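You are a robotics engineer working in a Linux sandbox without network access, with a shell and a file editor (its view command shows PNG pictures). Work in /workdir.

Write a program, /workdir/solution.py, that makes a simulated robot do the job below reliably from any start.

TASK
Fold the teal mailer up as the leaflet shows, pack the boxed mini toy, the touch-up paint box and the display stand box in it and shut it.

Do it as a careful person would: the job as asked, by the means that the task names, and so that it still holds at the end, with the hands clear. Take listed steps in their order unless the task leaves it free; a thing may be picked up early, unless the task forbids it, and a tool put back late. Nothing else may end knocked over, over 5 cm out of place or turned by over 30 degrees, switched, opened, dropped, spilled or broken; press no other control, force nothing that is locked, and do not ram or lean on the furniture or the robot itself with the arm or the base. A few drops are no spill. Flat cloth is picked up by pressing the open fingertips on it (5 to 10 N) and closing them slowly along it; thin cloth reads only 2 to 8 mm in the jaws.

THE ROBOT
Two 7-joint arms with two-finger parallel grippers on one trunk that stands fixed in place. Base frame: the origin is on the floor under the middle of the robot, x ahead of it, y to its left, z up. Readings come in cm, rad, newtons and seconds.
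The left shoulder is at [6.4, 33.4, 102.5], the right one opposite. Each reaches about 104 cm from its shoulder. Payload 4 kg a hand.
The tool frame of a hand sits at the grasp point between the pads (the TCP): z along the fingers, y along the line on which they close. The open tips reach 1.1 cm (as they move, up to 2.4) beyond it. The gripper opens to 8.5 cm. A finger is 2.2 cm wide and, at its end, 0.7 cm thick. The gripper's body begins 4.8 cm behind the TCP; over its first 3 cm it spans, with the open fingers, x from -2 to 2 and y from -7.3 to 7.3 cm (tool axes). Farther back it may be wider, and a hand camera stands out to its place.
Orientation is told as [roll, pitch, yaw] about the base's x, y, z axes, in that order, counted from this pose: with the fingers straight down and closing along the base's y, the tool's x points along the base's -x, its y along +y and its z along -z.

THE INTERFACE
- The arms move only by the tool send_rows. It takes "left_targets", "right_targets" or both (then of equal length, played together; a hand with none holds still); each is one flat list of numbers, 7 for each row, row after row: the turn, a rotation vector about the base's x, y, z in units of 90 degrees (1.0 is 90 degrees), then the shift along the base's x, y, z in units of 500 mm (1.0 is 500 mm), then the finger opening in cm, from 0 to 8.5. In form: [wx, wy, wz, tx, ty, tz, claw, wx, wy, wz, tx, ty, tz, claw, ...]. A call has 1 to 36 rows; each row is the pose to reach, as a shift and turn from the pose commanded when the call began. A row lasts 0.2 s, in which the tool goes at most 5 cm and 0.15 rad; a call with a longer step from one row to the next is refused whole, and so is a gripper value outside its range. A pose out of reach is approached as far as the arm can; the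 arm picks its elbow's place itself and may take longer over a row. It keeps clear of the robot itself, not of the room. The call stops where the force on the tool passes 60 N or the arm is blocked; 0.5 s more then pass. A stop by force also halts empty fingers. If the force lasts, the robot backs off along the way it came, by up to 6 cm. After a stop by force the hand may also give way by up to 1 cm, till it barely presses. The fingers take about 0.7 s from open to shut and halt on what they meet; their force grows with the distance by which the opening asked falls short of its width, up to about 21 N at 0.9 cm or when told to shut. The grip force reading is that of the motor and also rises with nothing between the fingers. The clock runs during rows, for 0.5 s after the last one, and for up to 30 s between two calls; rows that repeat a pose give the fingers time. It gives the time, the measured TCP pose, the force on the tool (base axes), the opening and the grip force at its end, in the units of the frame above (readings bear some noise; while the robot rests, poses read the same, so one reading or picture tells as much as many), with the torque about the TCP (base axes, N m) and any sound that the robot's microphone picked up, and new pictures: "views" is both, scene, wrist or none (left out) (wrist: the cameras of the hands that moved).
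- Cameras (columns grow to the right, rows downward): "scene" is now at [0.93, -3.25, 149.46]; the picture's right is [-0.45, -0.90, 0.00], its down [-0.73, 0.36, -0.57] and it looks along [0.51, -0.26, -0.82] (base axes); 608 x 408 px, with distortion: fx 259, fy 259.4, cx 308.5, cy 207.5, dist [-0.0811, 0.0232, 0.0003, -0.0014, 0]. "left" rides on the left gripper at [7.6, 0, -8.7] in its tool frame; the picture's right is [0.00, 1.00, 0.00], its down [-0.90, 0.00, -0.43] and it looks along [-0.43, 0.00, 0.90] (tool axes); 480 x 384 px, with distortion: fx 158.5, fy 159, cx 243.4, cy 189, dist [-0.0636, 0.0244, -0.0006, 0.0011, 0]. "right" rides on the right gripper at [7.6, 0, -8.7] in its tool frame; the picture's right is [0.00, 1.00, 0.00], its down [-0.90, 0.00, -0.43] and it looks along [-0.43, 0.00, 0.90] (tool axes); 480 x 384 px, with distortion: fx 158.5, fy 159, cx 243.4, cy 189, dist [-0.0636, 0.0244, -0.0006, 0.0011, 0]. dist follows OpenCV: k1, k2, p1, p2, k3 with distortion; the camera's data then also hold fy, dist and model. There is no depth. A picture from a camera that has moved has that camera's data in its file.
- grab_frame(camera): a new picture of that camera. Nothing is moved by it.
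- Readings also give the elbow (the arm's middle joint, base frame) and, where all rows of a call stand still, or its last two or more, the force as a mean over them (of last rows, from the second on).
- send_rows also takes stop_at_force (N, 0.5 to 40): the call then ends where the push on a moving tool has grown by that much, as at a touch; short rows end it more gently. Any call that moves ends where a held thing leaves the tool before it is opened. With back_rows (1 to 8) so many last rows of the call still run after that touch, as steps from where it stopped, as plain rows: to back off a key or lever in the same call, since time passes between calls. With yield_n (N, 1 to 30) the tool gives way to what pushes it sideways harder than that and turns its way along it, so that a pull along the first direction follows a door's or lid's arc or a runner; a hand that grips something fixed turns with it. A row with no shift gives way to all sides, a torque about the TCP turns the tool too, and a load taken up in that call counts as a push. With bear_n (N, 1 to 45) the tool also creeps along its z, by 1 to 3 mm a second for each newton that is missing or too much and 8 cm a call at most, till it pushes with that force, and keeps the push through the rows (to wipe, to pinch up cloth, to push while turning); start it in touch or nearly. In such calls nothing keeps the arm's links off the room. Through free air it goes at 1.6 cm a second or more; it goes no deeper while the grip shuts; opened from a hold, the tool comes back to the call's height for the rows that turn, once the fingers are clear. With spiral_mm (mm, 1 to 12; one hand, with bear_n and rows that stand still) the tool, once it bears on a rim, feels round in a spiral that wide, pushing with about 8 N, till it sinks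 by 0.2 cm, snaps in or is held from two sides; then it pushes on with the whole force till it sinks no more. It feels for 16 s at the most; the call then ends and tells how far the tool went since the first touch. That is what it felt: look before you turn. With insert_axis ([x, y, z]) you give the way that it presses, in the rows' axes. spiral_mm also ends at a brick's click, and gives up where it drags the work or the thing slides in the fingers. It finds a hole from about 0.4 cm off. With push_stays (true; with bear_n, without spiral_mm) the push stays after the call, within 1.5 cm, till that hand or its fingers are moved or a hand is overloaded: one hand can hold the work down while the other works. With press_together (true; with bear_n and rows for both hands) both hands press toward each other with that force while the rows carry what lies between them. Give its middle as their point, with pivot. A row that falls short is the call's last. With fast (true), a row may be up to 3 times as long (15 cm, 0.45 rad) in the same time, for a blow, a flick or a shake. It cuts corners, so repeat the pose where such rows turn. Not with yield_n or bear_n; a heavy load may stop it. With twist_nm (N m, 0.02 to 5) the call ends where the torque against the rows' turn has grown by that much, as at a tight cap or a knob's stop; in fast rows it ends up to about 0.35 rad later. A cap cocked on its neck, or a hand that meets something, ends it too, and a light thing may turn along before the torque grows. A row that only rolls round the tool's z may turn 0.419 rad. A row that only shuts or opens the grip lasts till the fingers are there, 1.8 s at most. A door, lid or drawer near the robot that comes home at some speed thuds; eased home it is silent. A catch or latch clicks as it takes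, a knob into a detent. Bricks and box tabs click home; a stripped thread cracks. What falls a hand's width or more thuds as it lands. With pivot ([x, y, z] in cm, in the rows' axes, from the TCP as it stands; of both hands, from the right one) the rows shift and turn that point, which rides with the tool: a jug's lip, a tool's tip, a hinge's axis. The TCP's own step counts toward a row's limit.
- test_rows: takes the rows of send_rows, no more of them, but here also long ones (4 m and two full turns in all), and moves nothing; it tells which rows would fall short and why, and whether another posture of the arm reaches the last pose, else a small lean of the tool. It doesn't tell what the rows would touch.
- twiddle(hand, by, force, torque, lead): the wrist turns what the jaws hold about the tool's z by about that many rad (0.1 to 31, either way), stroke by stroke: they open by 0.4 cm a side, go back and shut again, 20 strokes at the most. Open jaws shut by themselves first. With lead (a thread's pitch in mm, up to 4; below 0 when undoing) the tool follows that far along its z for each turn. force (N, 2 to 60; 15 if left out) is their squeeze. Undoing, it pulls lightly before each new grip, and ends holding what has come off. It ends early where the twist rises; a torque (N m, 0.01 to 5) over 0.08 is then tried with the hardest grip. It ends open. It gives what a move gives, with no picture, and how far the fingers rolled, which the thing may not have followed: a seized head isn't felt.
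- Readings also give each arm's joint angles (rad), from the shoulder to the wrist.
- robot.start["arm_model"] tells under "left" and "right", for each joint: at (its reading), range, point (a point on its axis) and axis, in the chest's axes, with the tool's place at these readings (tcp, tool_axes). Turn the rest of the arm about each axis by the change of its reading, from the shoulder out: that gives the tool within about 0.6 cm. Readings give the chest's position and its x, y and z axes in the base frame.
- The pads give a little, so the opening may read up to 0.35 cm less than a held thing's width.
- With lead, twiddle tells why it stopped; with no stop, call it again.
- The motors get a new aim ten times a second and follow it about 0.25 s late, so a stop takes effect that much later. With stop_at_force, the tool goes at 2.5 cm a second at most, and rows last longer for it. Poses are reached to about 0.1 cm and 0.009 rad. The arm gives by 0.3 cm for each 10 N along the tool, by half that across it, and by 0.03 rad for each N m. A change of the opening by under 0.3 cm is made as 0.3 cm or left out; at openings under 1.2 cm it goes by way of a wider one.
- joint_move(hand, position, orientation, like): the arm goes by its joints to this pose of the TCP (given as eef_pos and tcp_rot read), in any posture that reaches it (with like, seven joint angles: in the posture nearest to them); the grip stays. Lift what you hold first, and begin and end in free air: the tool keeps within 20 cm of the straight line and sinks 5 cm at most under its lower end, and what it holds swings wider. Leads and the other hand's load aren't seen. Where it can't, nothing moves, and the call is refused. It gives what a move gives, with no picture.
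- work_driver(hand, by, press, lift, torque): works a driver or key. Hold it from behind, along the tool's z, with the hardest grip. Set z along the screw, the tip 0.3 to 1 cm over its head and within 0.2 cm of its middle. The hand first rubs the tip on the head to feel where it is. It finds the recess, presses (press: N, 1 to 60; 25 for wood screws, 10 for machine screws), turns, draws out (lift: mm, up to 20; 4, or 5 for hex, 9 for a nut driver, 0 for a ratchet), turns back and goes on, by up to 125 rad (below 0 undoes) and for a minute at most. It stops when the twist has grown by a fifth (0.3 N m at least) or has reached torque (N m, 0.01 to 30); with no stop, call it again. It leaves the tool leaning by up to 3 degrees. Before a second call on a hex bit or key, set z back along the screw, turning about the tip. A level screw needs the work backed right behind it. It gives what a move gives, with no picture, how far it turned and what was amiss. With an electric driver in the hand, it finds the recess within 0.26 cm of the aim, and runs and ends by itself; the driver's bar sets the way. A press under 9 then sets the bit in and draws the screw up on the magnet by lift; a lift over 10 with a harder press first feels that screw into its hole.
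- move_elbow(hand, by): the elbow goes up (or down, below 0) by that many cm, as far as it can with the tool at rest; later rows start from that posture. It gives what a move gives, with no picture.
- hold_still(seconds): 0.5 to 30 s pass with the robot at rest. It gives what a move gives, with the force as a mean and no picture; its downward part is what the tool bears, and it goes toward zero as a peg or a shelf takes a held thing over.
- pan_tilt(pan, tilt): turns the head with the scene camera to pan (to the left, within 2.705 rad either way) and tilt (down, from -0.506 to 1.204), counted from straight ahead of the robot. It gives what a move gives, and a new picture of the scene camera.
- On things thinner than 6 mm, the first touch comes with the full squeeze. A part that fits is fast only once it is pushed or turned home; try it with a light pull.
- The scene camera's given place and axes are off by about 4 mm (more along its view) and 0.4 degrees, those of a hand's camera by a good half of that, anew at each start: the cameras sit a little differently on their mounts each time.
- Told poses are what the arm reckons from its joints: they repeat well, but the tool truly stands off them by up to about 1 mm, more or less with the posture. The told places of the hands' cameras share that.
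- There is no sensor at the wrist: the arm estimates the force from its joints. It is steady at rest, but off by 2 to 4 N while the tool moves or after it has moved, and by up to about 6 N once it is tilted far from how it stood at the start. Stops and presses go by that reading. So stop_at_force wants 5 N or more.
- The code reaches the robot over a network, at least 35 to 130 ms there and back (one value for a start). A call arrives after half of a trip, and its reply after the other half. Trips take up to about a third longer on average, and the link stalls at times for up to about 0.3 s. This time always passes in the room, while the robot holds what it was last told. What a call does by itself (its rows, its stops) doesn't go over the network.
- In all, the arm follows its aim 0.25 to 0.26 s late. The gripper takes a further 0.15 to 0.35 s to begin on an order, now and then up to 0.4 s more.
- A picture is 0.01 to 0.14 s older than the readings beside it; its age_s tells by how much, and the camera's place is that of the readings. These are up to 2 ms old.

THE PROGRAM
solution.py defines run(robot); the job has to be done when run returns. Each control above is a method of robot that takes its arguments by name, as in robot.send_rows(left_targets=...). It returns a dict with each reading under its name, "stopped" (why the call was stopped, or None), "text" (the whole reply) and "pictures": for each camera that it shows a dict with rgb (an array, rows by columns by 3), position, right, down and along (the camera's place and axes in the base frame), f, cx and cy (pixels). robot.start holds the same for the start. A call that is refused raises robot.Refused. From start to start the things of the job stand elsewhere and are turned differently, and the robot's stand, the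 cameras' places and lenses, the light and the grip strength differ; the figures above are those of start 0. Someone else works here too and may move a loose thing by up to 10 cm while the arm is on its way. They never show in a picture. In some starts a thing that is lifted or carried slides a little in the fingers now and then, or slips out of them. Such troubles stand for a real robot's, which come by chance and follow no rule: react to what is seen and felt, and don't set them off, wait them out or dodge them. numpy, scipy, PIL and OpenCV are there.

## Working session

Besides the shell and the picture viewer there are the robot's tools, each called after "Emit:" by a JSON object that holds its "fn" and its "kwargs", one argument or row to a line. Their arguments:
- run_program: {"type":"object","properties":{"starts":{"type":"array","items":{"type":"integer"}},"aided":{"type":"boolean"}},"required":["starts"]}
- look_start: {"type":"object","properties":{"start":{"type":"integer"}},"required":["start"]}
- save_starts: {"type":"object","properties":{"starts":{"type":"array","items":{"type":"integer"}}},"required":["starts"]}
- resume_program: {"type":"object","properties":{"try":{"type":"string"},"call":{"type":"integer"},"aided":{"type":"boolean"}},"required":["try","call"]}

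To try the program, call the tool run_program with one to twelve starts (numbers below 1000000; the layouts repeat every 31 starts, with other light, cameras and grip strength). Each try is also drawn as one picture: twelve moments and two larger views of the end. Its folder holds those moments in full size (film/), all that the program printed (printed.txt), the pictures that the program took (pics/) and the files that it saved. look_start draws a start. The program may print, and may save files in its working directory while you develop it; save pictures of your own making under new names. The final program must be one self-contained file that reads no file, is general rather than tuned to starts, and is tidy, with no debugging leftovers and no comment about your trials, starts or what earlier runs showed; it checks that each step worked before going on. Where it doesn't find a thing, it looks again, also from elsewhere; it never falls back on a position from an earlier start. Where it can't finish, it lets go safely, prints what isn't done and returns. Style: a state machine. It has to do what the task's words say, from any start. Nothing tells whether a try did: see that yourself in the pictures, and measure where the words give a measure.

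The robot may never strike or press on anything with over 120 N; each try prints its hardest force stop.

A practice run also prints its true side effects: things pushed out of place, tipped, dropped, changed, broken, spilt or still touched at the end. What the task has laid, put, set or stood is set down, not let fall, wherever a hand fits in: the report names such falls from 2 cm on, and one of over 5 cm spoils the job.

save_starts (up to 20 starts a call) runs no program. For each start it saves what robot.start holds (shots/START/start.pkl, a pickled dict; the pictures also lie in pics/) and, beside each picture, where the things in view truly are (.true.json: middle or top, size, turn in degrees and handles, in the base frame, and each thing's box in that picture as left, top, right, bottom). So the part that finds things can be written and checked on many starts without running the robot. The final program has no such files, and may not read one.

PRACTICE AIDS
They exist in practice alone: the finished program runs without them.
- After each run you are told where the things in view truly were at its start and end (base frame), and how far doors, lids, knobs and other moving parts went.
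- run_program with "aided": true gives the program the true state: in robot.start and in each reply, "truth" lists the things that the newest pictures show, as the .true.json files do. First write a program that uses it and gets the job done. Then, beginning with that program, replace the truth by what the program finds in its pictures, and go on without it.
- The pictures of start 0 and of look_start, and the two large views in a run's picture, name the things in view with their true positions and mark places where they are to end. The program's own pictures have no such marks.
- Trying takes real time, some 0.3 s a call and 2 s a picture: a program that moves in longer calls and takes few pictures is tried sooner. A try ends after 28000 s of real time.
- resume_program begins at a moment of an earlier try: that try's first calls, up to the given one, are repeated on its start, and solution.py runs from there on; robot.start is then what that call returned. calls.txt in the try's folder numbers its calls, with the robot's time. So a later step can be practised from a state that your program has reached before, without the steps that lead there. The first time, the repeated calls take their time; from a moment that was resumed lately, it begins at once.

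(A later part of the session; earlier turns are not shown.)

```bash
cd /workdir && cat src/f_job.py
```

```text
# ---------------------------------------------------------------- the job

CREASE_RANGE = {'back': (0, 100), 'front': (0, 100), 'lid': (-20, 95), 'flap': (0, 120)}
SHUT_SIDE = ('outer', 'top', 'inner')
CARRY_HEIGHT = 3.2


class Job:
    """A state machine. Each state first checks what was last seen: where its aim is met it names the
    next state, and otherwise it acts, looks again and stays."""

    TRIES = {'clear the way': 9, 'overhang': 6, 'ears': 8, 'side walls': 6, 'pack': 14, 'wings': 6}

    def __init__(self, robot):
        self.robot, self.hands = robot, Hands(robot)
        self.states = {'survey': self.survey, 'clear the way': self.clear_the_way, 'overhang': self.overhang,
                       'back crease': self.back_crease, 'front wall': self.front_wall,
                       'work place': self.work_place, 'back wall': self.back_wall, 'ears': self.ears,
                       'side walls': self.side_walls, 'pack': self.pack, 'lid place': self.lid_place,
                       'wings': self.wings, 'flap': self.flap, 'shut': self.shut}
        self.state, self.tries = 'survey', Counter()
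        self.frame = self.table = self.planner = self.carried = None
        self.mounts = {}
        self.angles, self.loose = {}, []
        self.items, self.packed, self.locked = {}, [], []

    def run(self):
        while self.state != 'done':
            self.tries[self.state] += 1
            if self.tries[self.state] > self.TRIES.get(self.state, 4) + 1:
                names = list(self.states)
                print('Not done:', ', '.join(names[names.index(self.state):]))
                return
            try:
                self.state = self.states[self.state]() or self.state
            except (Trouble, self.robot.Refused) as trouble:
                print(f'{self.state}: {trouble}')
                self.recover()
        print('The mailer is folded, packed and shut.')

    def recover(self):
        for step in (self.put_down, self.let_go, self.look):
            try:
                step()
            except (Trouble, self.robot.Refused) as trouble:
                print(f'recovering: {trouble}')

    # ---- looking

    def view(self, camera='scene'):
        picture = self.robot.grab_frame(camera=camera)['pictures'][camera]
        return View(picture, self.hands.solids(), camera, self.mounts.get(camera, np.zeros(6)))

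    def views(self):
        return [self.view(camera) for camera in CAMERAS]

    def card(self, frame=None, angles=None):
        return np.vstack([cover(o) for o in mailer_outlines(frame or self.frame, self.angles if angles is None else angles)])

    def item_points(self, but=None):
        tops = [item.frame.to_base(cover(item_corners(item.size)[[1, 3, 7, 5]]) - (0, 0, drop))
                for name, item in self.items.items() if name != but for drop in (0, 1)]
        return np.vstack(tops + [np.zeros((0, 3))])

    def scenery(self, but=None):
        return np.vstack([self.card(), self.item_points(but)])

    def stand_by(self, sides=SIDES):
        for s in sorted(sides, key=lambda s: self.hands.sent[s].p[2]):
            goal = self.planner.look_pose(s, self.frame, self.card())
            if length(goal.p - self.hands.sent[s].p) > 2.5 or self.hands.sent[s].w:
                self.travel(s, goal)

    def look(self):
        """Brings both hands aside, and finds the mailer and the angles of its loose creases."""
        for _ in range(3):
            if self.angles.get('rocked'):
                self.settle()
            self.stand_by()
            views = self.views()
            if not self.measure(views):
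                shifts = product(*[(0, -4, 4, -8, 8, -12, 12)] * 2, (0, -15, 15, -30, 30))
                self.frame = search_mailer(views[0], [self.frame.moved(*shift) for shift in shifts], self.angles,
                                           self.table.leaflet)
                self.measure(views)
            elif not self.angles.get('rocked'):
                return views
        raise Trouble('the mailer does not look as it should')

    def settle(self):
        """Presses the base of a blank that has rocked back onto its lid down again."""
        pin = max((pin_base(s) for s in SIDES), key=lambda pin: min(
            3, self.planner.room(poses_of(pin), self.frame.origin, self.frame.yaw)[0]) - self.hands.sent[pin.side].p[2] / 50)
        self.approach(pin.side, raised(pin.pose, 5), False)
        self.go(pin.side, [pin.pose], 0.6)
        self.angles['rocked'] = 0
        self.lift(pin.side, 6)

    def measure(self, views):
        """Fits the mailer's place and its loose creases to the views; tells whether they agree with it."""
        matches = mailer_matches(views, self.frame, self.angles, self.table.leaflet, 9, 2)
        frame, angles = self.frame, dict(self.angles)

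        def score(change):
            return sum(m.score(mailer_outlines(frame, {**angles, **change})) for m in matches)
        for _ in range(2):
            if 10 < angles.get('back', 0) < 55:
                angles['rocked'] = max((0, 1), key=lambda rocked: score({'rocked': rocked}))
            for crease in self.loose:
                low, high = CREASE_RANGE.get(crease, (-10, 100))
                expected = self.angles.get(crease, 0)
                angles[crease] = max([expected] + list(range(low, high + 1, 10)),
                                     key=lambda a: score({crease: a}) - min(30, abs(a - expected)))
            frame, angles = fit_mailer(matches, frame, angles, self.loose)
        self.fit = matches[0].agreement(mailer_outlines(frame, angles))[0]
        if self.fit > 0.8:
            self.frame, self.angles = frame, angles
        return self.fit > 0.8

    def check_unmoved(self):
        matches = mailer_matches([self.view()], self.frame, self.angles, self.table.leaflet, 6, 2)
        frame = fit_mailer(matches, self.frame, self.angles)[0]
        fits = [matches[0].agreement(mailer_outlines(f, self.angles))[0] for f in (self.frame, frame)]
        if fits[0] < 0.7 or (frame.apart(self.frame) > 1.5 and fits[1] > fits[0] + 0.03):
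            raise Trouble('the mailer has moved')

    def on_the_table(self, point):
        return self.table.inside(point) > -25 and self.table.gap(point) > 0

    def find_items(self, views):
        """Finds the items that aren't packed yet, from other places too if need be."""
        missing = [name for name in ITEMS if name not in self.packed]
        for name in missing:
            self.items.pop(name, None)
        for swing in (0, 35, -35):
            if swing:
                for s in SIDES:
                    pose = self.planner.look_pose(s, self.frame, self.card())
                    pose = Pose(self.frame.origin + rz(swing * s) @ (pose.p - self.frame.origin) + (0, 0, 8), rz(swing * s) @ pose.R, 0)
                    if self.planner.hand_room(s, pose) > 0:
                        self.travel(s, pose)
                views = self.views()
            for name, view in product(list(missing), views):
                found = find_item(view, name, self.on_the_table) if name in missing else None
                if found and (found.in_sight > 0.85 or name not in self.items):
                    self.items[name] = found
                    if found.in_sight > 0.85:
                        missing.remove(name)
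            if not missing:
                return
        if any(name not in self.items for name in missing):
            raise Trouble('not in sight: ' + ', '.join(name for name in missing if name not in self.items))

    # ---- moving, in the mailer's frame

    def go(self, side, poses, step=1.3, frame=None, touch=None):
        return self.hands.move({side: [(frame or self.frame).place(pose) for pose in poses]}, step, touch)

    def travel(self, side, goal, room=2.0, but=None):
        """Takes a hand through free air to a goal; the other hand makes way first, if it is idle."""
        if self.idle(side) and self.hands.twisted(side) and length(goal.p - self.hands.sent[side].p) > 12:
            self.make_way(side, [self.hands.sent[-side]])
        detours = list(self.frame.to_base([(25 * side, -4, 0), (18 * side, -16, 0), (25 * side, 14, 0)]))
        task = side, goal, self.scenery(but), self.table, detours, room
        shortfall, route = self.hands.plan(*task)
        if self.idle(-side) and min(self.hands.other_arm_gap(side, pose) for pose in route) < 5:
            self.make_way(-side, route)
            shortfall, route = self.hands.plan(*task)
        self.hands.move({side: route})

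    def idle(self, side):
        return self.hands.sent[side].p[2] > TABLE_Z + 12.5 and not (self.carried and self.carried[0] == side)

    def make_way(self, side, poses):
        """Takes a hand back, away from these poses of the other one, and untwists its arm there."""
        points = np.vstack([hand_points(pose).reshape(-1, 3)[::7] for pose in poses] + [self.card()])
        goal = self.planner.aside(side, points)
        if length(goal.p - self.hands.sent[side].p) > 1:
            try:
                self.hands.move({side: self.hands.plan(side, goal, self.scenery(), self.table, [], 2.0)[1]})
            except Trouble:
                if not self.idle(side):
                    raise
                self.hands.unwind(side, goal)
        if self.hands.twisted(side):
            self.hands.unwind(side, goal)

    def approach(self, side, pose, check=True):
        """Goes to a pose by the mailer, and makes sure on the way that the mailer is still there."""
        if check:
            self.travel(side, self.frame.place(raised(pose, max(3, 10 - pose.p[2]))))
            self.check_unmoved()
        self.travel(side, self.frame.place(pose))

    def lift(self, side, height):
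        pose = self.hands.sent[side]
        self.hands.move({side: [raised(pose, max(0, TABLE_Z + height - pose.p[2]))]})

    def let_go(self):
        """Opens the hands that are at work and draws them back along their fingers, then up."""
        for s in sorted(SIDES, key=lambda s: self.hands.force(s)[2]):
            if not self.idle(s):
                self.hands.grip(s, min(8.5, max(self.hands.sent[s].w, self.hands.read(s, 'gripper_width') + 2.5)))
                pose = self.hands.sent[s]
                self.hands.move({s: [pose._replace(p=pose.p - 6 * pose.R[:, 2])]}, 1.5)
                self.lift(s, 13)

    def pin(self, pin):
        """Presses the card down. An arm that presses slips away from its shoulder, so it aims back toward it."""
        touch = raised(pin.pose, 0.8)
        self.approach(pin.side, touch)
        home = (self.frame.from_base(self.hands.arms[pin.side].shoulder) - touch.p) * (1, 1, 0)
        pressed = touch._replace(p=touch.p + 0.2 * pin.depth * home / length(home) - (0, 0, 0.55 + pin.depth))
        self.go(pin.side, [pressed], 0.6)
        if self.hands.force(pin.side)[2] < 8 * pin.depth - 3:
            raise Trouble('the finger bears on nothing')

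    def stroke(self, stroke, expected, step=1.3):
        self.approach(stroke.side, stroke.out[0], False)
        self.go(stroke.side, stroke.out[1:], step)
        self.hands.wait(stroke.seconds)
        self.go(stroke.side, stroke.back, 2)
        self.angles.update(expected)

    def around_front_wall(self, side, lean):
        """Open fingers on either side of the front wall, as it leans."""
        return on_front_wall(side, 4.5, -6.25 - 5 * cos(self.angles['front']), lean)

    def hold_front_wall(self, side, lean=36):
        around, grip = self.around_front_wall(side, lean), on_front_wall(side, lean=lean)
        self.approach(side, raised(around, 4.5))
        self.go(side, [around, grip._replace(p=(around.p + grip.p) / 2, w=1.5), grip], 2)
        if not 0.15 < self.hands.grip(side, 0) < 0.8:
            raise Trouble('the front wall is not in the fingers')

    def release_front_wall(self, side, lean=36):
        around = self.around_front_wall(side, lean)
        self.go(side, [around] * 4 + [raised(around, 6)], 2)

    def carry_mailer(self, place):
        """Slides the mailer to a place by its front wall."""
        way = way_between(self.frame, place)
        side, lean = max(product(SIDES, (0, 18, 36)), key=lambda how: min(
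            [self.planner.hand_room(how[0], frame.place(on_front_wall(how[0], lean=how[1]))) for frame in way] + [6]) - how[1] / 50)
        grip = on_front_wall(side, lean=lean)
        self.make_way(-side, [frame.place(grip) for frame in way])
        self.hold_front_wall(side, lean)
        self.hands.move({side: [frame.place(raised(grip, 0.2)) for frame in way] + [place.place(grip)]}, 1.0)
        self.frame = place
        self.release_front_wall(side, lean)
        self.look()

    # ---- handling the items

    def pick(self, name, grasp):
        """Takes an item up, after a last look at it from close by."""
        item, side = self.items[name], grasp.side
        hover = grasp.pose._replace(p=grasp.pose.p - 4 * grasp.pose.R[:, 2] + (0, 0, 1.5))
        self.travel(side, item.frame.place(hover), but=name)
        for camera in (HAND[side], 'scene'):
            found = find_item(self.view(camera), name, lambda p: length(p - item.frame.origin) < 16)
            if found and found.in_sight > 0.6:
                break
        else:
            del self.items[name]
            raise Trouble(f'the {name} is gone')
        seen = Frame(*found.frame.origin[:2], item.frame.yaw + wrap(2 * (found.frame.yaw - item.frame.yaw)) / 2)
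        self.items[name] = found._replace(frame=seen)
        if seen.apart(item.frame, 3) > 2.5 or found.size != item.size:
            raise Trouble(f'the {name} has moved')
        if self.go(side, [hover, grasp.pose], 1, seen, touch=8):
            raise Trouble(f'the fingers met something by the {name}')
        if not -0.55 < self.hands.grip(side, grasp.width - 0.9) - grasp.width < 0.3 + 7 * abs(sin(2 * unaim(grasp.pose.R)[0])) / 2:
            raise Trouble(f'the {name} is not in the fingers')
        self.carried = side, grasp
        del self.items[name]
        self.hands.move({side: [raised(self.hands.sent[side], CARRY_HEIGHT)]}, 1)

    def carry(self, goal):
        side, grasp = self.carried
        self.travel(side, goal._replace(w=self.hands.sent[side].w), 4.0)
        if self.hands.read(side, 'gripper_width') < grasp.width - 0.6:
            raise Trouble('the item has slipped out of the fingers')

    def put_down(self, floor=0.0, spare=2.0):
        """Lowers what is carried, straight down, till it stands, and lets go of it."""
        if self.carried:
            (side, grasp), self.carried = self.carried, None
            pose = self.hands.sent[side]
            if self.hands.read(side, 'gripper_width') > grasp.width - 0.6:
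                self.hands.move({side: [raised(pose, TABLE_Z + floor + grasp.pose.p[2] - 0.1 - pose.p[2])]}, 0.6, touch=7)
            self.hands.grip(side, min(8.5, grasp.width + spare))
            self.hands.move({side: [raised(self.hands.sent[side], 3)]}, 1)

    def park(self, name, keep_out, mailer):
        """Sets an item down where it is out of the way and can be packed from."""
        item, others = self.items[name], [item for other, item in self.items.items() if other != name]
        later = np.vstack([self.card(mailer, WALLS_UP), self.item_points(name)])
        grasp, place = self.planner.parking(item, others, keep_out, mailer, self.scenery(name), later)
        if not grasp:
            return False
        self.pick(name, grasp)
        self.carry(place.place(raised(square(grasp.pose), CARRY_HEIGHT)))
        self.put_down()
        self.items[name] = item._replace(frame=place)
        return True

    # ---- the states

    def survey(self):
        """Finds the blank, the table and the items, and tunes the cameras on the blank."""
        self.mounts = {}
        for pan in (None, 0, -0.7, 0.7):
            if pan is not None:
                self.hands.take_in(self.robot.pan_tilt(pan=pan, tilt=0.9))
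            first = self.views()
            self.frame = find_blank(first[0])
            if self.frame:
                break
        else:
            raise Trouble('the mailer is not in sight')
        self.mounts, self.frame = tune_cameras(first, self.frame)
        self.table, before = Table(first[0], self.frame), self.frame
        self.planner = Planner(self.hands.arms, self.table)
        views = self.look()
        self.mounts, self.frame = tune_cameras(views + first if self.frame.apart(before) < 1 else views, self.frame)
        self.table = self.planner.table = Table(views[0], self.frame)
        self.find_items(views)
        return 'clear the way'

    def outlines_of_items(self):
        return {name: item.frame.to_base(cover(item_corners(item.size)[[0, 2, 6, 4]], 3)) for name, item in self.items.items()}

    def walls_place(self, start, cost):
        def room(origins, yaw):
            return np.minimum(self.planner.wall_room(origins, yaw), np.maximum(self.planner.lid_room(origins, yaw), 0) + 2.5)
        return self.planner.work_place(start, room, [(c, cost) for c in self.outlines_of_items().values()])

    def clear_the_way(self):
        """While the blank is still flat, moves the items that would be run over or be hard to reach later."""
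        if len(self.items) < len(ITEMS):
            self.find_items(self.look())
        outlines = self.outlines_of_items()
        edge = self.planner.edge_place(self.frame, outlines.values())[0]
        place = self.walls_place(edge, 1.2)

        def keep_out(points):
            return np.min([footprint_gap(way_between(self.frame, edge), FLAT_PARTS, points),
                           footprint_gap(way_between(edge, place), LOW_PARTS, points) - 1,
                           footprint_gap([place], WORK_PARTS, points)], axis=0)
        for name in sorted(self.items, key=lambda n: length(self.items[n].frame.origin)):
            later = np.vstack([self.card(place, WALLS_UP), self.item_points(name)])
            if keep_out(outlines[name]).min() < -0.3 or self.planner.packing_grasp(self.items[name], place, later)[0] < 0.3:
                if self.tries[self.state] < self.TRIES[self.state] and self.park(name, keep_out, place):
                    self.find_items(self.look())
                    return None
        return 'overhang'

    def overhang(self):
        """Drags the blank till its front sticks out over the table's edge."""
        place, side = self.planner.edge_place(self.frame, self.outlines_of_items().values())
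        if self.planner.short_of_edge(self.frame, side) < 0.3 and place.apart(self.frame) < 3:
            return 'back crease'
        shift = (place.origin - self.frame.origin) * 1.2
        pin = max((pin_for_drag(s) for s in SIDES), key=lambda p: self.planner.room(
            poses_of(p), [self.frame.origin, place.origin], self.frame.yaw).min())
        self.stand_by([-pin.side])
        self.pin(pin)
        pose = self.hands.sent[pin.side]
        self.hands.move({pin.side: [pose._replace(p=pose.p + shift)]}, 0.8)
        self.frame = place
        self.lift(pin.side, 4)
        self.look()
        return None

    def front_side(self):
        return max(SIDES, key=lambda s: min(self.planner.room_for(front_work, s, self.frame.origin, self.frame.yaw)[0], 3)
                   - 4 * max(0, self.planner.short_of_edge(self.frame, s)))

    def back_crease(self):
        """Breaks the back crease, so that the lid stands off the table and a finger can get under it."""
        self.loose, s = ['back'], self.front_side()
        if self.planner.short_of_edge(self.frame, s) > 1:
            return 'overhang'
        if self.angles.get('back', 0) > 17:
            return 'front wall'
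        self.pin(pin_back_wall(-s))
        self.stroke(swing_stroke(s), {})
        self.lift(-s, 8)
        self.angles.update({'back': 30, 'rocked': 1})
        self.look()
        return None

    def front_wall(self):
        self.loose, s = ['front', 'back'], self.front_side()
        angle, tries = self.angles.get('front', 0), self.tries[self.state]
        if angle > (72 if tries < 3 else 64):
            return 'work place'
        if angle < 35 and self.planner.short_of_edge(self.frame, s) > 1:
            return 'overhang'
        self.pin(pin_base(-s))
        self.stroke(front_stroke(s, angle, min(160, 145 + 5 * tries)), {'front': 78}, 1.0)
        self.lift(-s, 9)
        self.look()
        return None

    def work_place(self):
        """Turns the blank so that each hand can work on its own side."""
        place, frame = self.walls_place(self.frame, 6), self.frame
        now, best = (self.planner.wall_room(f.origin, f.yaw)[0] for f in (frame, place))
        if now > min(best, 3) - 1:
            return 'back wall'
        self.carry_mailer(place)
        return None

    def back_wall(self):
        self.loose, s = ['back', 'front'], self.planner.best_side(back_work, self.frame)
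        tries = self.tries[self.state]
        if self.angles['back'] > (87.5 if tries < 4 else 80):
            return 'ears'
        self.pin(pin_side(-s))
        self.stroke(back_stroke(s, self.angles['back'], min(174, 160 + 5 * tries)), {'back': 89}, 1.8)
        self.lift(-s, 5)
        self.look()
        return None

    def ears(self):
        for s in SIDES:
            walls = [wall for wall in ('back', 'front') if self.angles.get((wall + ' ear', s), 0) < 62]
            if walls:
                self.loose = [(wall + ' ear', s) for wall in walls] + ['back', 'front']
                self.pin(pin_side(-s))
                for wall in walls:
                    self.stroke(ear_stroke(s, wall, self.angles[wall]), {(wall + ' ear', s): 85})
                self.lift(-s, 5)
                self.look()
                return None
        return 'side walls'

    def side_walls(self):
        """Rolls each side's strip up and over the ears, till its tabs click into the base."""
        if len(self.locked) == 2:
            return 'pack'
        s = -self.locked[0] if self.locked else -1
        self.loose = [('outer', s), 'back', 'front']
        if not self.locked and self.angles['back'] < 89:
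            self.pin(pin_side(s))
            self.stroke(nudge_stroke(-s, self.angles['back']), {})
            self.lift(s, 5)
            self.stand_by([-s, s])
        self.stand_by([s])
        self.hold_front_wall(-s)
        under, lifting, standing, rolling = side_wall_paths(s)
        angle, pivot = (9.5, 9.4) if self.locked else (7, 22.5)
        self.approach(s, under[0], False)
        self.go(-s, [tipped(-s, angle, pivot)], 0.5)
        self.go(s, under[1:])
        self.hands.move({-s: [self.frame.place(tipped(-s, a, pivot)) for a in (angle / 2, 0)],
                         s: [self.frame.place(pose) for pose in lifting]}, 1.0)
        self.go(s, standing, 1.5)
        self.go(s, rolling, 0.9)
        self.angles.update({(part, s): 90 for part in SHUT_SIDE})
        if self.lock(s):
            self.locked.append(s)
            self.angles.update({'front': 90, 'back': 89, ('front ear', s): 90, ('back ear', s): 90})
        self.lift(s, 10)
        self.release_front_wall(-s)
        self.look()
        return None

    def lock(self, s):
        """Pinches and rocks the rolled wall, then presses on its top; tells whether its tabs clicked."""
        clicks = self.hands.clicks
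        for _ in range(3):
            self.go(s, [on_side_wall(s, 0)])
            for _ in range(5):
                if self.hands.read(s, 'gripper_width') > 1.2:
                    self.hands.wait(2.5)
            if self.hands.clicks == clicks:
                self.go(s, [on_side_wall(s, 0, rock) for rock in (16, 16, 16, 0, 0)], 0.4)
            self.hands.grip(s, 3)
            self.go(s, [raised(on_side_wall(s, 3), 6.5), over_side_wall(s, 8)], 2)
            self.go(s, [over_side_wall(s, 6.9), over_side_wall(s, 5.6)], 0.5)
            self.hands.wait(1.5)
            self.go(s, [over_side_wall(s, 8)])
            if self.hands.clicks > clicks:
                return True
            self.go(s, [raised(on_side_wall(s, 5), 6.5), on_side_wall(s, 5)], 2)
        return False

    def pack(self):
        """Sets the two low boxes in and slides them to the sides, then sets the toy between them."""
        self.loose = ['lid']
        todo = [name for name in list(ITEMS)[::-1] if name not in self.packed]
        if not todo:
            return 'lid place'
        name = todo[0]
        self.find_items(self.look())
        grasp = self.planner.packing_grasp(self.items[name], self.frame, self.scenery(name))[1]
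        if not grasp:
            if not self.park(name, lambda points: footprint_gap([self.frame], ((14, -8, 10),), points), self.frame):
                raise Trouble(f'there is no way to take the {name}')
            return None
        s, item, way = grasp.side, self.items[name], (1, -1, 0)[len(self.packed)]
        low = grasp.pose.p[2] + 2 * HALF_CARD
        self.pick(name, grasp)
        self.carry(self.frame.place(in_mailer(17 * s, low + 3, 0)._replace(p=vec(17 * s, -2, low + 3))))
        self.check_unmoved()
        width = self.hands.sent[s].w
        self.go(s, [in_mailer(x, z, width) for x, z in ((16 * s, low + 7.6), (2.2 * way, low + 7.6), (2.2 * way, low + 2.5))], 2)
        self.put_down(2 * HALF_CARD, 0.7 if way else 0.4)
        if way:
            self.go(s, [in_mailer(-1.6 * way, low + 3, 0)] * 4 + [in_mailer(-1.6 * way, 1.0, 0)])
            self.go(s, [in_mailer(2.0 * way, 1.0, 0), in_mailer(1.2 * way, 1.0, 0)], 0.5)
        self.lift(s, 10)
        self.packed.append(name)
        return None

    def lid_place(self):
        self.look()
        if self.planner.lid_room(self.frame.origin, self.frame.yaw)[0] > 1:
            return 'wings'
        place = self.planner.work_place(self.frame, self.planner.lid_room, [])
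        if place.apart(self.frame) < 2.5:
            return 'wings'
        self.carry_mailer(place)
        return None

    def wings(self):
        for s in SIDES:
            if self.angles.get(('wing', s), 0) < 72:
                self.loose = [('wing', s), 'lid']
                self.hold_front_wall(-s)
                self.stroke(wing_stroke(s), {('wing', s): 83})
                self.release_front_wall(-s)
                self.look()
                return None
        return 'flap'

    def flap(self):
        self.loose, s = ['flap', 'lid'], self.planner.best_side(flap_work, self.frame)
        if self.angles.get('flap', 0) > 38:
            return 'shut'
        self.hold_front_wall(-s)
        lid = self.angles.get('lid', 0) + self.angles['back'] - 90
        self.approach(s, flap_grip(s, lid, 0, 5, 8), False)
        self.go(s, [flap_grip(s, lid, 0, 5), flap_grip(s, 0, 0)], 2)
        if self.hands.grip(s, 0) < 0.15:
            raise Trouble('the flap is not in the fingers')
        self.go(s, flap_path(s))
        self.hands.wait(4)
        self.go(s, [flap_grip(s, -3, 75), flap_grip(s, 0, 57)])
        self.hands.grip(s, 4)
        self.go(s, [flap_grip(s, 0, 57, 4, 9)], 2)
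        self.angles['flap'] = 54
        self.stand_by([s])
        self.release_front_wall(-s)
        self.look()
        return None

    def shut(self):
        self.loose, s = ['lid', 'flap'], self.planner.best_side(tuck_work, self.frame)
        if self.angles.get('lid', 0) > 84:
            return 'done'
        self.approach(-s, on_side_top(-s, 8))
        self.go(-s, [on_side_top(-s, 5.9)], 0.5)
        lowering, entering, pressing = tuck_paths(s)
        self.approach(s, lowering[0], False)
        self.go(s, lowering[1:], 1.0)
        self.go(s, entering, 0.6)
        self.go(s, pressing[:1])
        self.go(s, pressing[1:], 0.5)
        self.hands.wait(5)
        self.angles.update({'lid': 90, 'flap': 90, ('wing', 1): 89, ('wing', -1): 89})
        self.loose = ['lid']
        self.lift(s, 14)
        self.lift(-s, 12)
        self.look()
        return None


WALLS_UP = {'front': 90, 'back': 89, **{(part, s): 90 for s in SIDES for part in ('front ear', 'back ear') + SHUT_SIDE}}


def run(robot):
    Job(robot).run()
```

```bash
cd /workdir && cat src/e_hands.py src/d_plan.py
```

```text
# ---------------------------------------------------------------- driving the arms

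class Hands:
    """Moves the two hands through poses in the base frame and keeps their readings."""

    def __init__(self, robot):
        self.robot, self.readings, self.clicks = robot, dict(robot.start), 0
        self.arms = {s: Arm(robot.start, HAND[s]) for s in SIDES}
        self.sent = {s: self.measured(s, min(8.5, self.read(s, 'gripper_width'))) for s in SIDES}

    def read(self, side, name):
        return self.readings[HAND[side] + '_' + name]

    def measured(self, side, width):
        R = tool_axes(self.read(side, 'tcp_rot'))
        return Pose(vec(self.read(side, 'eef_pos')) + R[:, 2] * tip_length(width), R, width)

    def take_in(self, reply):
        self.readings.update(reply)
        self.clicks += sum(line.count('click') for line in reply['text'].splitlines() if line.startswith('heard'))

    def wait(self, seconds):
        self.take_in(self.robot.hold_still(seconds=seconds))

    def rows(self, paths, step):
        """The paths cut into rows, with the hands passing their n-th poses together."""
        rows = {s: [self.sent[s]] for s in paths}
        for goals in zip(*paths.values()):
            legs = [(rows[s][-1], goal, rotvec(goal.R @ rows[s][-1].R.T)) for s, goal in zip(paths, goals)]
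            count = 1 + int(max(max(length(b.p - a.p) / step, length(spin) / min(0.12, 0.04 + step / 20),
                                    abs(b.w - a.w) / 2) for a, b, spin in legs))
            for s, (a, b, spin) in zip(paths, legs):
                rows[s] += [Pose(a.p + share * (b.p - a.p), Rotation.from_rotvec(share * spin).as_matrix() @ a.R,
                                 a.w + share * (b.w - a.w)) for share in np.arange(1, count + 1) / count]
        return {s: poses[1:] for s, poses in rows.items()}

    def row(self, side, pose):
        start = self.sent[side]
        shift = pose.p - pose.R[:, 2] * tip_length(pose.w) - start.p + start.R[:, 2] * tip_length(start.w)
        return np.r_[rotvec(pose.R @ start.R.T) / (np.pi / 2), shift / 50, np.clip(pose.w, 0, 8.5)]

    def move(self, paths, step=3.5, touch=None):
        """Plays {side: poses}. With 'touch' it ends at that force and tells so. A stop for what has left
        the fingers is passed over, as the callers check their grips; any other stop is trouble."""
        rows = self.rows(paths, step)
        options, lead = {'stop_at_force': touch} if touch else {}, next(iter(rows))
        while rows[lead]:
            batch = {s: poses[:36] for s, poses in rows.items()}
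            targets = {HAND[s] + '_targets': np.concatenate([self.row(s, pose) for pose in poses]).tolist()
                       for s, poses in batch.items()}
            self.take_in(self.robot.send_rows(**targets, **options))
            stopped = self.readings['stopped'] or ''
            row = re.search(r'row (\d+)', stopped)
            done = int(row.group(1)) if row else len(batch[lead])
            self.sent.update({s: poses[:done][-1] for s, poses in batch.items()})
            if stopped:
                self.resync(SIDES if 'limit' in stopped else rows)
            if 'left the' in stopped:
                return self.move({s: poses[done:] or poses[-1:] for s, poses in rows.items()}, step, touch)
            if stopped and touch and length(self.force(lead)) < 40:
                return True
            if stopped or any(self.lag(s) > 0.7 + length(self.force(s)) / 11 for s in rows):
                self.resync(rows)
                raise Trouble(stopped or 'a hand fell short of its goal')
            rows = {s: poses[done:] for s, poses in rows.items()}
        return False

    def force(self, side):
        return vec(self.read(side, 'contact_force'))

    def lag(self, side):
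        sent, now = self.sent[side], self.measured(side, self.sent[side].w)
        return length(sent.p - now.p) + 3 * length(rotvec(sent.R @ now.R.T))

    def resync(self, sides):
        for s in sides:
            self.sent[s] = self.measured(s, self.sent[s].w)

    def grip(self, side, width):
        """Sets the opening with the fingertips in place, and returns the opening reached."""
        self.move({side: [self.sent[side]._replace(w=width)] * 5})
        return self.read(side, 'gripper_width')

    def solids(self):
        """Boxes, by their corners, around both hands and arms."""
        boxes = []
        for s in SIDES:
            hand = self.measured(s, self.read(s, 'gripper_width'))
            boxes += [box_corners(low - 0.6, high + 0.6) @ hand.R.T + hand.p for low, high in zip(*hand_boxes(hand.w))]
            boxes += [box_corners(p - 5.5, p + 5.5) for p in self.arms[s].links(self.read(s, 'joint angles'))]
        return boxes

    def routes(self, side, goal, detours):
        """Ways up, across and down to a goal, the lowest and straightest first."""
        start = self.sent[side]
        (heading, lean), (end_heading, end_lean) = unaim(start.R), unaim(goal.R)
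        spin = wrap(end_heading - heading)
        spin = min((spin, spin - np.copysign(360, spin)), key=lambda way: self.strain(side, goal, way) + abs(way) / 400)
        least = max(min(start.p[2], goal.p[2]), TABLE_Z + 3.5)
        heights = [least] + [TABLE_Z + z for z in (9, 14, 20, 27, 33) if TABLE_Z + z > least + 1]
        for height, via, haste in product(heights, [[]] + [[point] for point in detours], (1, 0.4, 2.5)):
            corners = vec([(*start.p[:2], max(start.p[2], height))] + [(*point[:2], height) for point in via]
                          + [(*goal.p[:2], max(goal.p[2], height))])
            gone = np.r_[0, np.cumsum(length(np.diff(corners, axis=0)) + 0.01)]
            route = []
            for share in np.linspace(0, 1, 2 + int(max(gone[-1] / 4, abs(spin) / 18, length(end_lean - lean) / 12))):
                turned = share if haste == 1 else np.interp(share, (0, 1 / (1 + haste), 1), (0, haste / (1 + haste), 1))
                tilt = lean + turned * (end_lean - lean)
                point = vec([np.interp(share * gone[-1], gone, column) for column in corners.T])
                route.append(Pose(point, aim(heading + turned * spin, bearing(tilt), length(tilt)),
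                                  goal.w if share > 0.5 else start.w))
            yield route + [goal]

    def strain(self, side, goal, spin):
        """How far the wrist's joints would pass their limits, if the camera swung by this much on the way."""
        start, arm, joints, worst = self.sent[side], self.arms[side], self.read(side, 'joint angles'), 0
        (heading, lean), end_lean = unaim(start.R), unaim(goal.R)[1]
        for share in np.linspace(0, 1, 3 + int(abs(spin) / 40))[1:]:
            tilt = lean + share * (end_lean - lean)
            R = aim(heading + share * spin, bearing(tilt), length(tilt))
            joints = arm.inverse(Pose(start.p + share * (goal.p - start.p), R, goal.w), joints)[0]
            worst = max(0, abs(joints[6]) - 2.7, abs(joints[4]) - 2.7)
        return 3 * worst

    def other_arm_gap(self, side, pose):
        other, links = self.sent[-side], self.arms[-side].links(self.read(-side, 'joint angles'))
        return min(hand_gap(pose, hand_points(other).reshape(-1, 3)), hand_gap(pose, links) - 5.5)

    def plan(self, side, goal, scenery, table, detours, room):
        """The first route that keeps this room from the scenery, the leaflet and the other arm, or else the
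        one that comes nearest to it: (shortfall, route)."""
        links = self.arms[-side].links(self.read(-side, 'joint angles'))
        scenery = np.vstack([scenery, hand_points(self.sent[-side]).reshape(-1, 3)])

        def gap(pose):
            return min(hand_gap(pose, scenery), hand_gap(pose, links) - 5.5, table.gap(hand_points(pose)).min())

        ends, best = [(pose, gap(pose)) for pose in (self.sent[side], goal)], (np.inf, None)
        for route in self.routes(side, goal, detours):
            shortfall = 0
            for pose in self.rows({side: route}, 3)[side]:
                wanted = min([room] + [clear + 0.25 * length(pose.p - end.p) - 0.3 for end, clear in ends])
                shortfall = max(shortfall, wanted - gap(pose), -1 - self.arms[side].margin(wrist_of(pose)))
                if shortfall > best[0] - 0.1:
                    break
            else:
                best = shortfall, route
                if not shortfall:
                    break
        return best

    def twisted(self, side):
        """Whether an arm's shoulder or wrist has swung over to the side where its joints soon run out."""
        joints = vec(self.read(side, 'joint angles'))
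        return joints[1] < 0 or np.abs(joints).max() > 2.75 or (joints[5] < -0.2 and abs(joints[4]) > 1.6)

    def unwind(self, side, pose):
        """Takes a hand to a pose in free air by its joints, in an easy posture."""
        place = {'position': (pose.p - pose.R[:, 2] * tip_length(self.sent[side].w)).tolist(),
                 'orientation': Rotation.from_matrix(pose.R @ READING_AXES).as_euler('xyz').tolist()}
        with suppress(self.robot.Refused):
            self.take_in(self.robot.joint_move(hand=HAND[side], like=EASY_POSTURE.tolist(), **place))
            self.resync([side])


# ---------------------------------------------------------------- planning

# Boxes around the blank, (half width, least y, greatest y), and around it and the fingers that fold it.
LOW_PARTS = ((23, -6.2, 6.2), (14.7, -12.4, 12.4))
FLAT_PARTS = LOW_PARTS + ((13.6, 0, 24), (7.7, 0, 30))
WORK_PARTS = LOW_PARTS + ((27, -1.5, 1.5), (17, -10, 12.4))

ARMS_APART = 14

Grasp = namedtuple('Grasp', 'side pose width')


def footprint_gap(frames, parts, points):
    """For each point, its least distance from these parts of the mailer at any of these places."""
    return np.min([box_distance(frame.from_base(points)[..., :2], (-x, y0), (x, y1))
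                   for frame in frames for x, y0, y1 in parts], axis=0)


def way_between(start, end):
    return [start.toward(end, share) for share in np.linspace(0, 1, int(start.apart(end, 23) / 5) + 2)]


class Planner:
    """Chooses places for the mailer and the items, and the hands that work on them."""

    def __init__(self, arms, table):
        self.arms, self.table, self.known = arms, table, {}

    def room(self, poses, origins, yaw):
        """For each place of a frame: by how much these (side, pose) are in reach, clear of the leaflet,
        and away from under the other arm."""
        R, origins = rz(yaw), np.atleast_2d(origins)[:, None]
        wrists = vec([wrist_of(pose) for _, pose in poses]) @ R.T + origins
        cameras = vec([pose.p + pose.R @ (5, 0, -12) for _, pose in poses]) @ R.T + origins
        sides = vec([side for side, _ in poses])
        rooms = [self.table.gap(wrists) - 6, self.table.gap(cameras) - 6]
        for s in set(sides):
            arm, own = self.arms[s], wrists[:, sides == s]
            span, other = (own.mean(axis=1, keepdims=True) - arm.shoulder)[..., :2], (wrists[:, sides != s] - arm.shoulder)[..., :2]
            share = np.clip((other * span).sum(axis=-1) / length(span) ** 2, 0, 1)
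            rooms += [arm.margin(own), (length(other - share[..., None] * span) - ARMS_APART) / 2]
        return np.hstack(rooms).min(axis=1)

    def room_for(self, work, side, origins, yaw):
        if (work, side) not in self.known:
            self.known[work, side] = work(side)
        return self.room(self.known[work, side], origins, yaw)

    def either(self, work, origins, yaw):
        return np.maximum(*(self.room_for(work, s, origins, yaw) for s in SIDES))

    def best_side(self, work, frame):
        return max(SIDES, key=lambda s: self.room_for(work, s, frame.origin, frame.yaw)[0])

    def support(self, points, origins, yaw):
        points = np.c_[points, np.zeros(len(points))] @ rz(yaw).T + np.atleast_2d(origins)[:, None]
        return self.table.inside(points).min(axis=1)

    def wall_room(self, origins, yaw):
        resting = list(product((-9.3, 9.3), (-6.2, 6.2))) + [(-19.8, 0), (19.8, 0)]
        return np.min([self.room_for(wall_work, 0, origins, yaw), self.either(back_work, origins, yaw),
                       2 * self.support(resting, origins, yaw) - 3], axis=0)

    def lid_room(self, origins, yaw):
        resting = list(product((-9.3, 9.3), (-6.2, 6.2)))
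        return np.min([self.room_for(wing_work, s, origins, yaw) for s in SIDES]
                      + [self.either(work, origins, yaw) for work in (flap_work, tuck_work)]
                      + [2 * self.support(resting, origins, yaw) - 2], axis=0)

    def work_place(self, start, room, items):
        """The place on the table with the best room that is near the start and disturbs few items."""
        table, ranked = self.table, []
        grid = list(product(np.arange(12, table.width - 11, 2), np.arange(7, 32, 2), [0]))
        origins = table.frame.to_base(grid)
        for yaw in start.yaw + np.arange(-110, 111, 5):
            if abs(wrap(yaw - table.frame.yaw)) < 80:
                score = np.minimum(room(origins, yaw), 4) - 0.04 * length(origins - start.origin) - 0.02 * abs(yaw - start.yaw)
                ranked += [(score[i], Frame(*origins[i, :2], yaw)) for i in np.argsort(-score)[:25]]
        ranked = sorted(ranked, key=lambda entry: -entry[0])[:120]
        return max(ranked, key=lambda entry: entry[0] - sum(
            cost for corners, cost in items if self.in_the_way(start, entry[1], corners)))[1]

    @staticmethod
    def in_the_way(start, end, corners):
        return min(footprint_gap(way_between(start, end), LOW_PARTS, corners).min(),
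                   footprint_gap([end], WORK_PARTS, corners).min()) < 1.0

    def short_of_edge(self, frame, side):
        """How much farther the blank has to stick out over the table's front for a finger to get under it."""
        return self.table.frame.from_base(frame.to_base([(5 * side + dx, -9.8, 0) for dx in (-1.5, 1.5)]))[:, 1].max()

    def edge_place(self, start, items):
        """Where along the table's front the blank is to overhang, and the hand that goes under it."""
        options = []
        for side, slide in product(SIDES, np.arange(-30, 31, 2)):
            short = self.short_of_edge(start, side)
            shift = self.table.frame.R @ (slide, np.clip(0, -short - 3, -short - 0.6), 0)
            frame = Frame(start.x + shift[0], start.y + shift[1], start.yaw)
            room = min(self.room_for(front_work, side, frame.origin, frame.yaw)[0],
                       self.support([(-5 * side, 3), (-4 * side, 10.2), (0, 20)], frame.origin, frame.yaw)[0] - 1.5)
            upset = sum(footprint_gap(way_between(start, frame)[1:], FLAT_PARTS, c).min() < 0.5 for c in items)
            options.append((min(room, 4) - 0.1 * length(shift) - upset, frame, side))
        return max(options, key=lambda option: option[0])[1:]

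    def look_pose(self, side, frame, scenery):
        """A pose beside the mailer from which the hand's camera sees it and the head's view stays free."""
        beside = bearing(frame.origin) - 100 * side

        def at(way):
            return Pose(frame.origin + vec(22 * cos(way), 22 * sin(way), 17), aim(way + 180, way, 38), 0)

        def score(way):
            room = min(self.room([(side, at(way))], (0, 0, 0), 0)[0], hand_gap(at(way), scenery), 5)
            return room - 0.06 * abs(way - beside)
        return at(max(beside + np.arange(-60, 61, 6), key=score))

    def aside(self, side, points):
        """A pose near a hand's own shoulder that keeps clear of these points."""
        poses = [Pose(vec(x, -side * y, TABLE_Z + 27), aim(side * 45), 0) for x, y in ((38, 36), (33, 42), (30, 50))]
        return max(poses, key=lambda pose: min(hand_gap(pose, points), 8))

    def grasps(self, item, leans, scenery, any_way=False):
        """The ways to take an item, in its own frame, that are in reach and clear: (room, grasp), best first."""
        options = []
        headings = range(0, 360, 90) if any_way else (90, 270)
        for side, heading, lean in product(SIDES, headings, leans):
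            width = item.size[0] if heading % 180 else item.size[1]
            for skew, spare in product((0, -14, 14) if any_way else (0,), (3.5, 2, 1)):
                low = max(0.3 + 1.1 * sin(lean), item.size[2] - 1.3)
                pose = Pose(vec(0, 0, low), aim(heading + skew, heading + skew + 180, lean), min(8.5, width + spare))
                room = self.hand_room(side, item.frame.place(pose))
                if room > -1 and pose.w > width + 0.9 + abs(skew) / 20:
                    room = min(room, 4 * hand_gap(item.frame.place(pose), scenery), 3)
                    penalty = abs(skew) / 20 + 0.5 * (width > item.size[0]) + 0.3 * (3.5 - spare) + lean / 100
                    penalty += length(item.frame.origin - self.arms[side].shoulder) / 12
                    options.append((room - penalty, room, Grasp(side, pose, width)))
        return [option[1:] for option in sorted(options, key=lambda option: -option[0]) if option[1] > 0]

    def hand_room(self, side, pose):
        """The room of one pose in the base frame; the camera must not point at the arm's own shoulder."""
        home = bearing(self.arms[side].shoulder - wrist_of(pose))
        return min(self.room([(side, pose)], (0, 0, 0), 0)[0], (abs(wrap(unaim(pose.R)[0] - home)) - 35) / 5)

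    def packing_grasp(self, item, mailer, scenery):
        """(room, grasp) of the best way to take an item so that it can go straight into the mailer."""
        for room, grasp in self.grasps(item, (22,), scenery):
            inside = min(self.hand_room(grasp.side, mailer.place(in_mailer(x, z, 4)))
                         for x, z in ((-2.5, 1), (2.5, 1), (0, 10)))
            if inside > 0:
                return min(room, inside), grasp
        return -1, None

    def parking(self, item, others, keep_out, mailer, scenery, later):
        """(grasp, place) to set an item down out of the way, where it can be packed from later; or None.
        The scenery is what stands about now, 'later' what will when the item is packed."""
        table, corners = self.table, cover(item_corners(item.size)[[0, 2, 6, 4]], 3)
        spots = table.frame.to_base(list(product(np.arange(3, table.width, 2), np.arange(3, table.depth, 2), [0])))

        def free(points):
            return np.min([keep_out(points), table.inside(points), table.gap(points)]
                          + [length(points - other.frame.origin) - 5 for other in others], axis=0)
        space = free(spots) - 3
        order = [i for i in np.argsort(0.08 * length(spots - item.frame.origin) - np.minimum(space, 2.5)) if space[i] > -1]
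        options, grasps = [], self.grasps(item, (0, 22, 32, 40, 48), scenery, True)
        for side in SIDES:
            shoulder = self.arms[side].shoulder
            near = [spots[i] for i in order if length((spots[i] - shoulder)[:2]) < 78]
            for room, grasp in [option for option in grasps if option[1].side == side][:2]:
                found = []
                for spot, offset in product(near[:60:2], (0, -35, 35, -70, 70, 110, -110)):
                    place = Frame(*spot[:2], bearing(spot - shoulder) + offset - unaim(square(grasp.pose).R)[0])
                    pose = place.place(square(grasp.pose))
                    fit = min(self.hand_room(side, pose), free(place.to_base(corners)).min(), 3)
                    if fit > max([0] + found):
                        fit = min(fit, 4 * hand_gap(pose, scenery), self.packing_grasp(item._replace(frame=place), mailer, later)[0])
                        found.append(fit)
                        options.append((min(fit, 2) + room / 2 - length(spot - item.frame.origin) / 20, fit, grasp, place))
        return max((option for option in options if option[1] > 0.5), key=lambda option: option[0], default=(None,) * 4)[2:]


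def square(pose):
    """A grasp pose, in the item's frame, once the jaws have turned the item square to them."""
    heading = unaim(pose.R)[0]
    return pose._replace(R=rz(round(heading / 90) * 90 - heading) @ pose.R)
```

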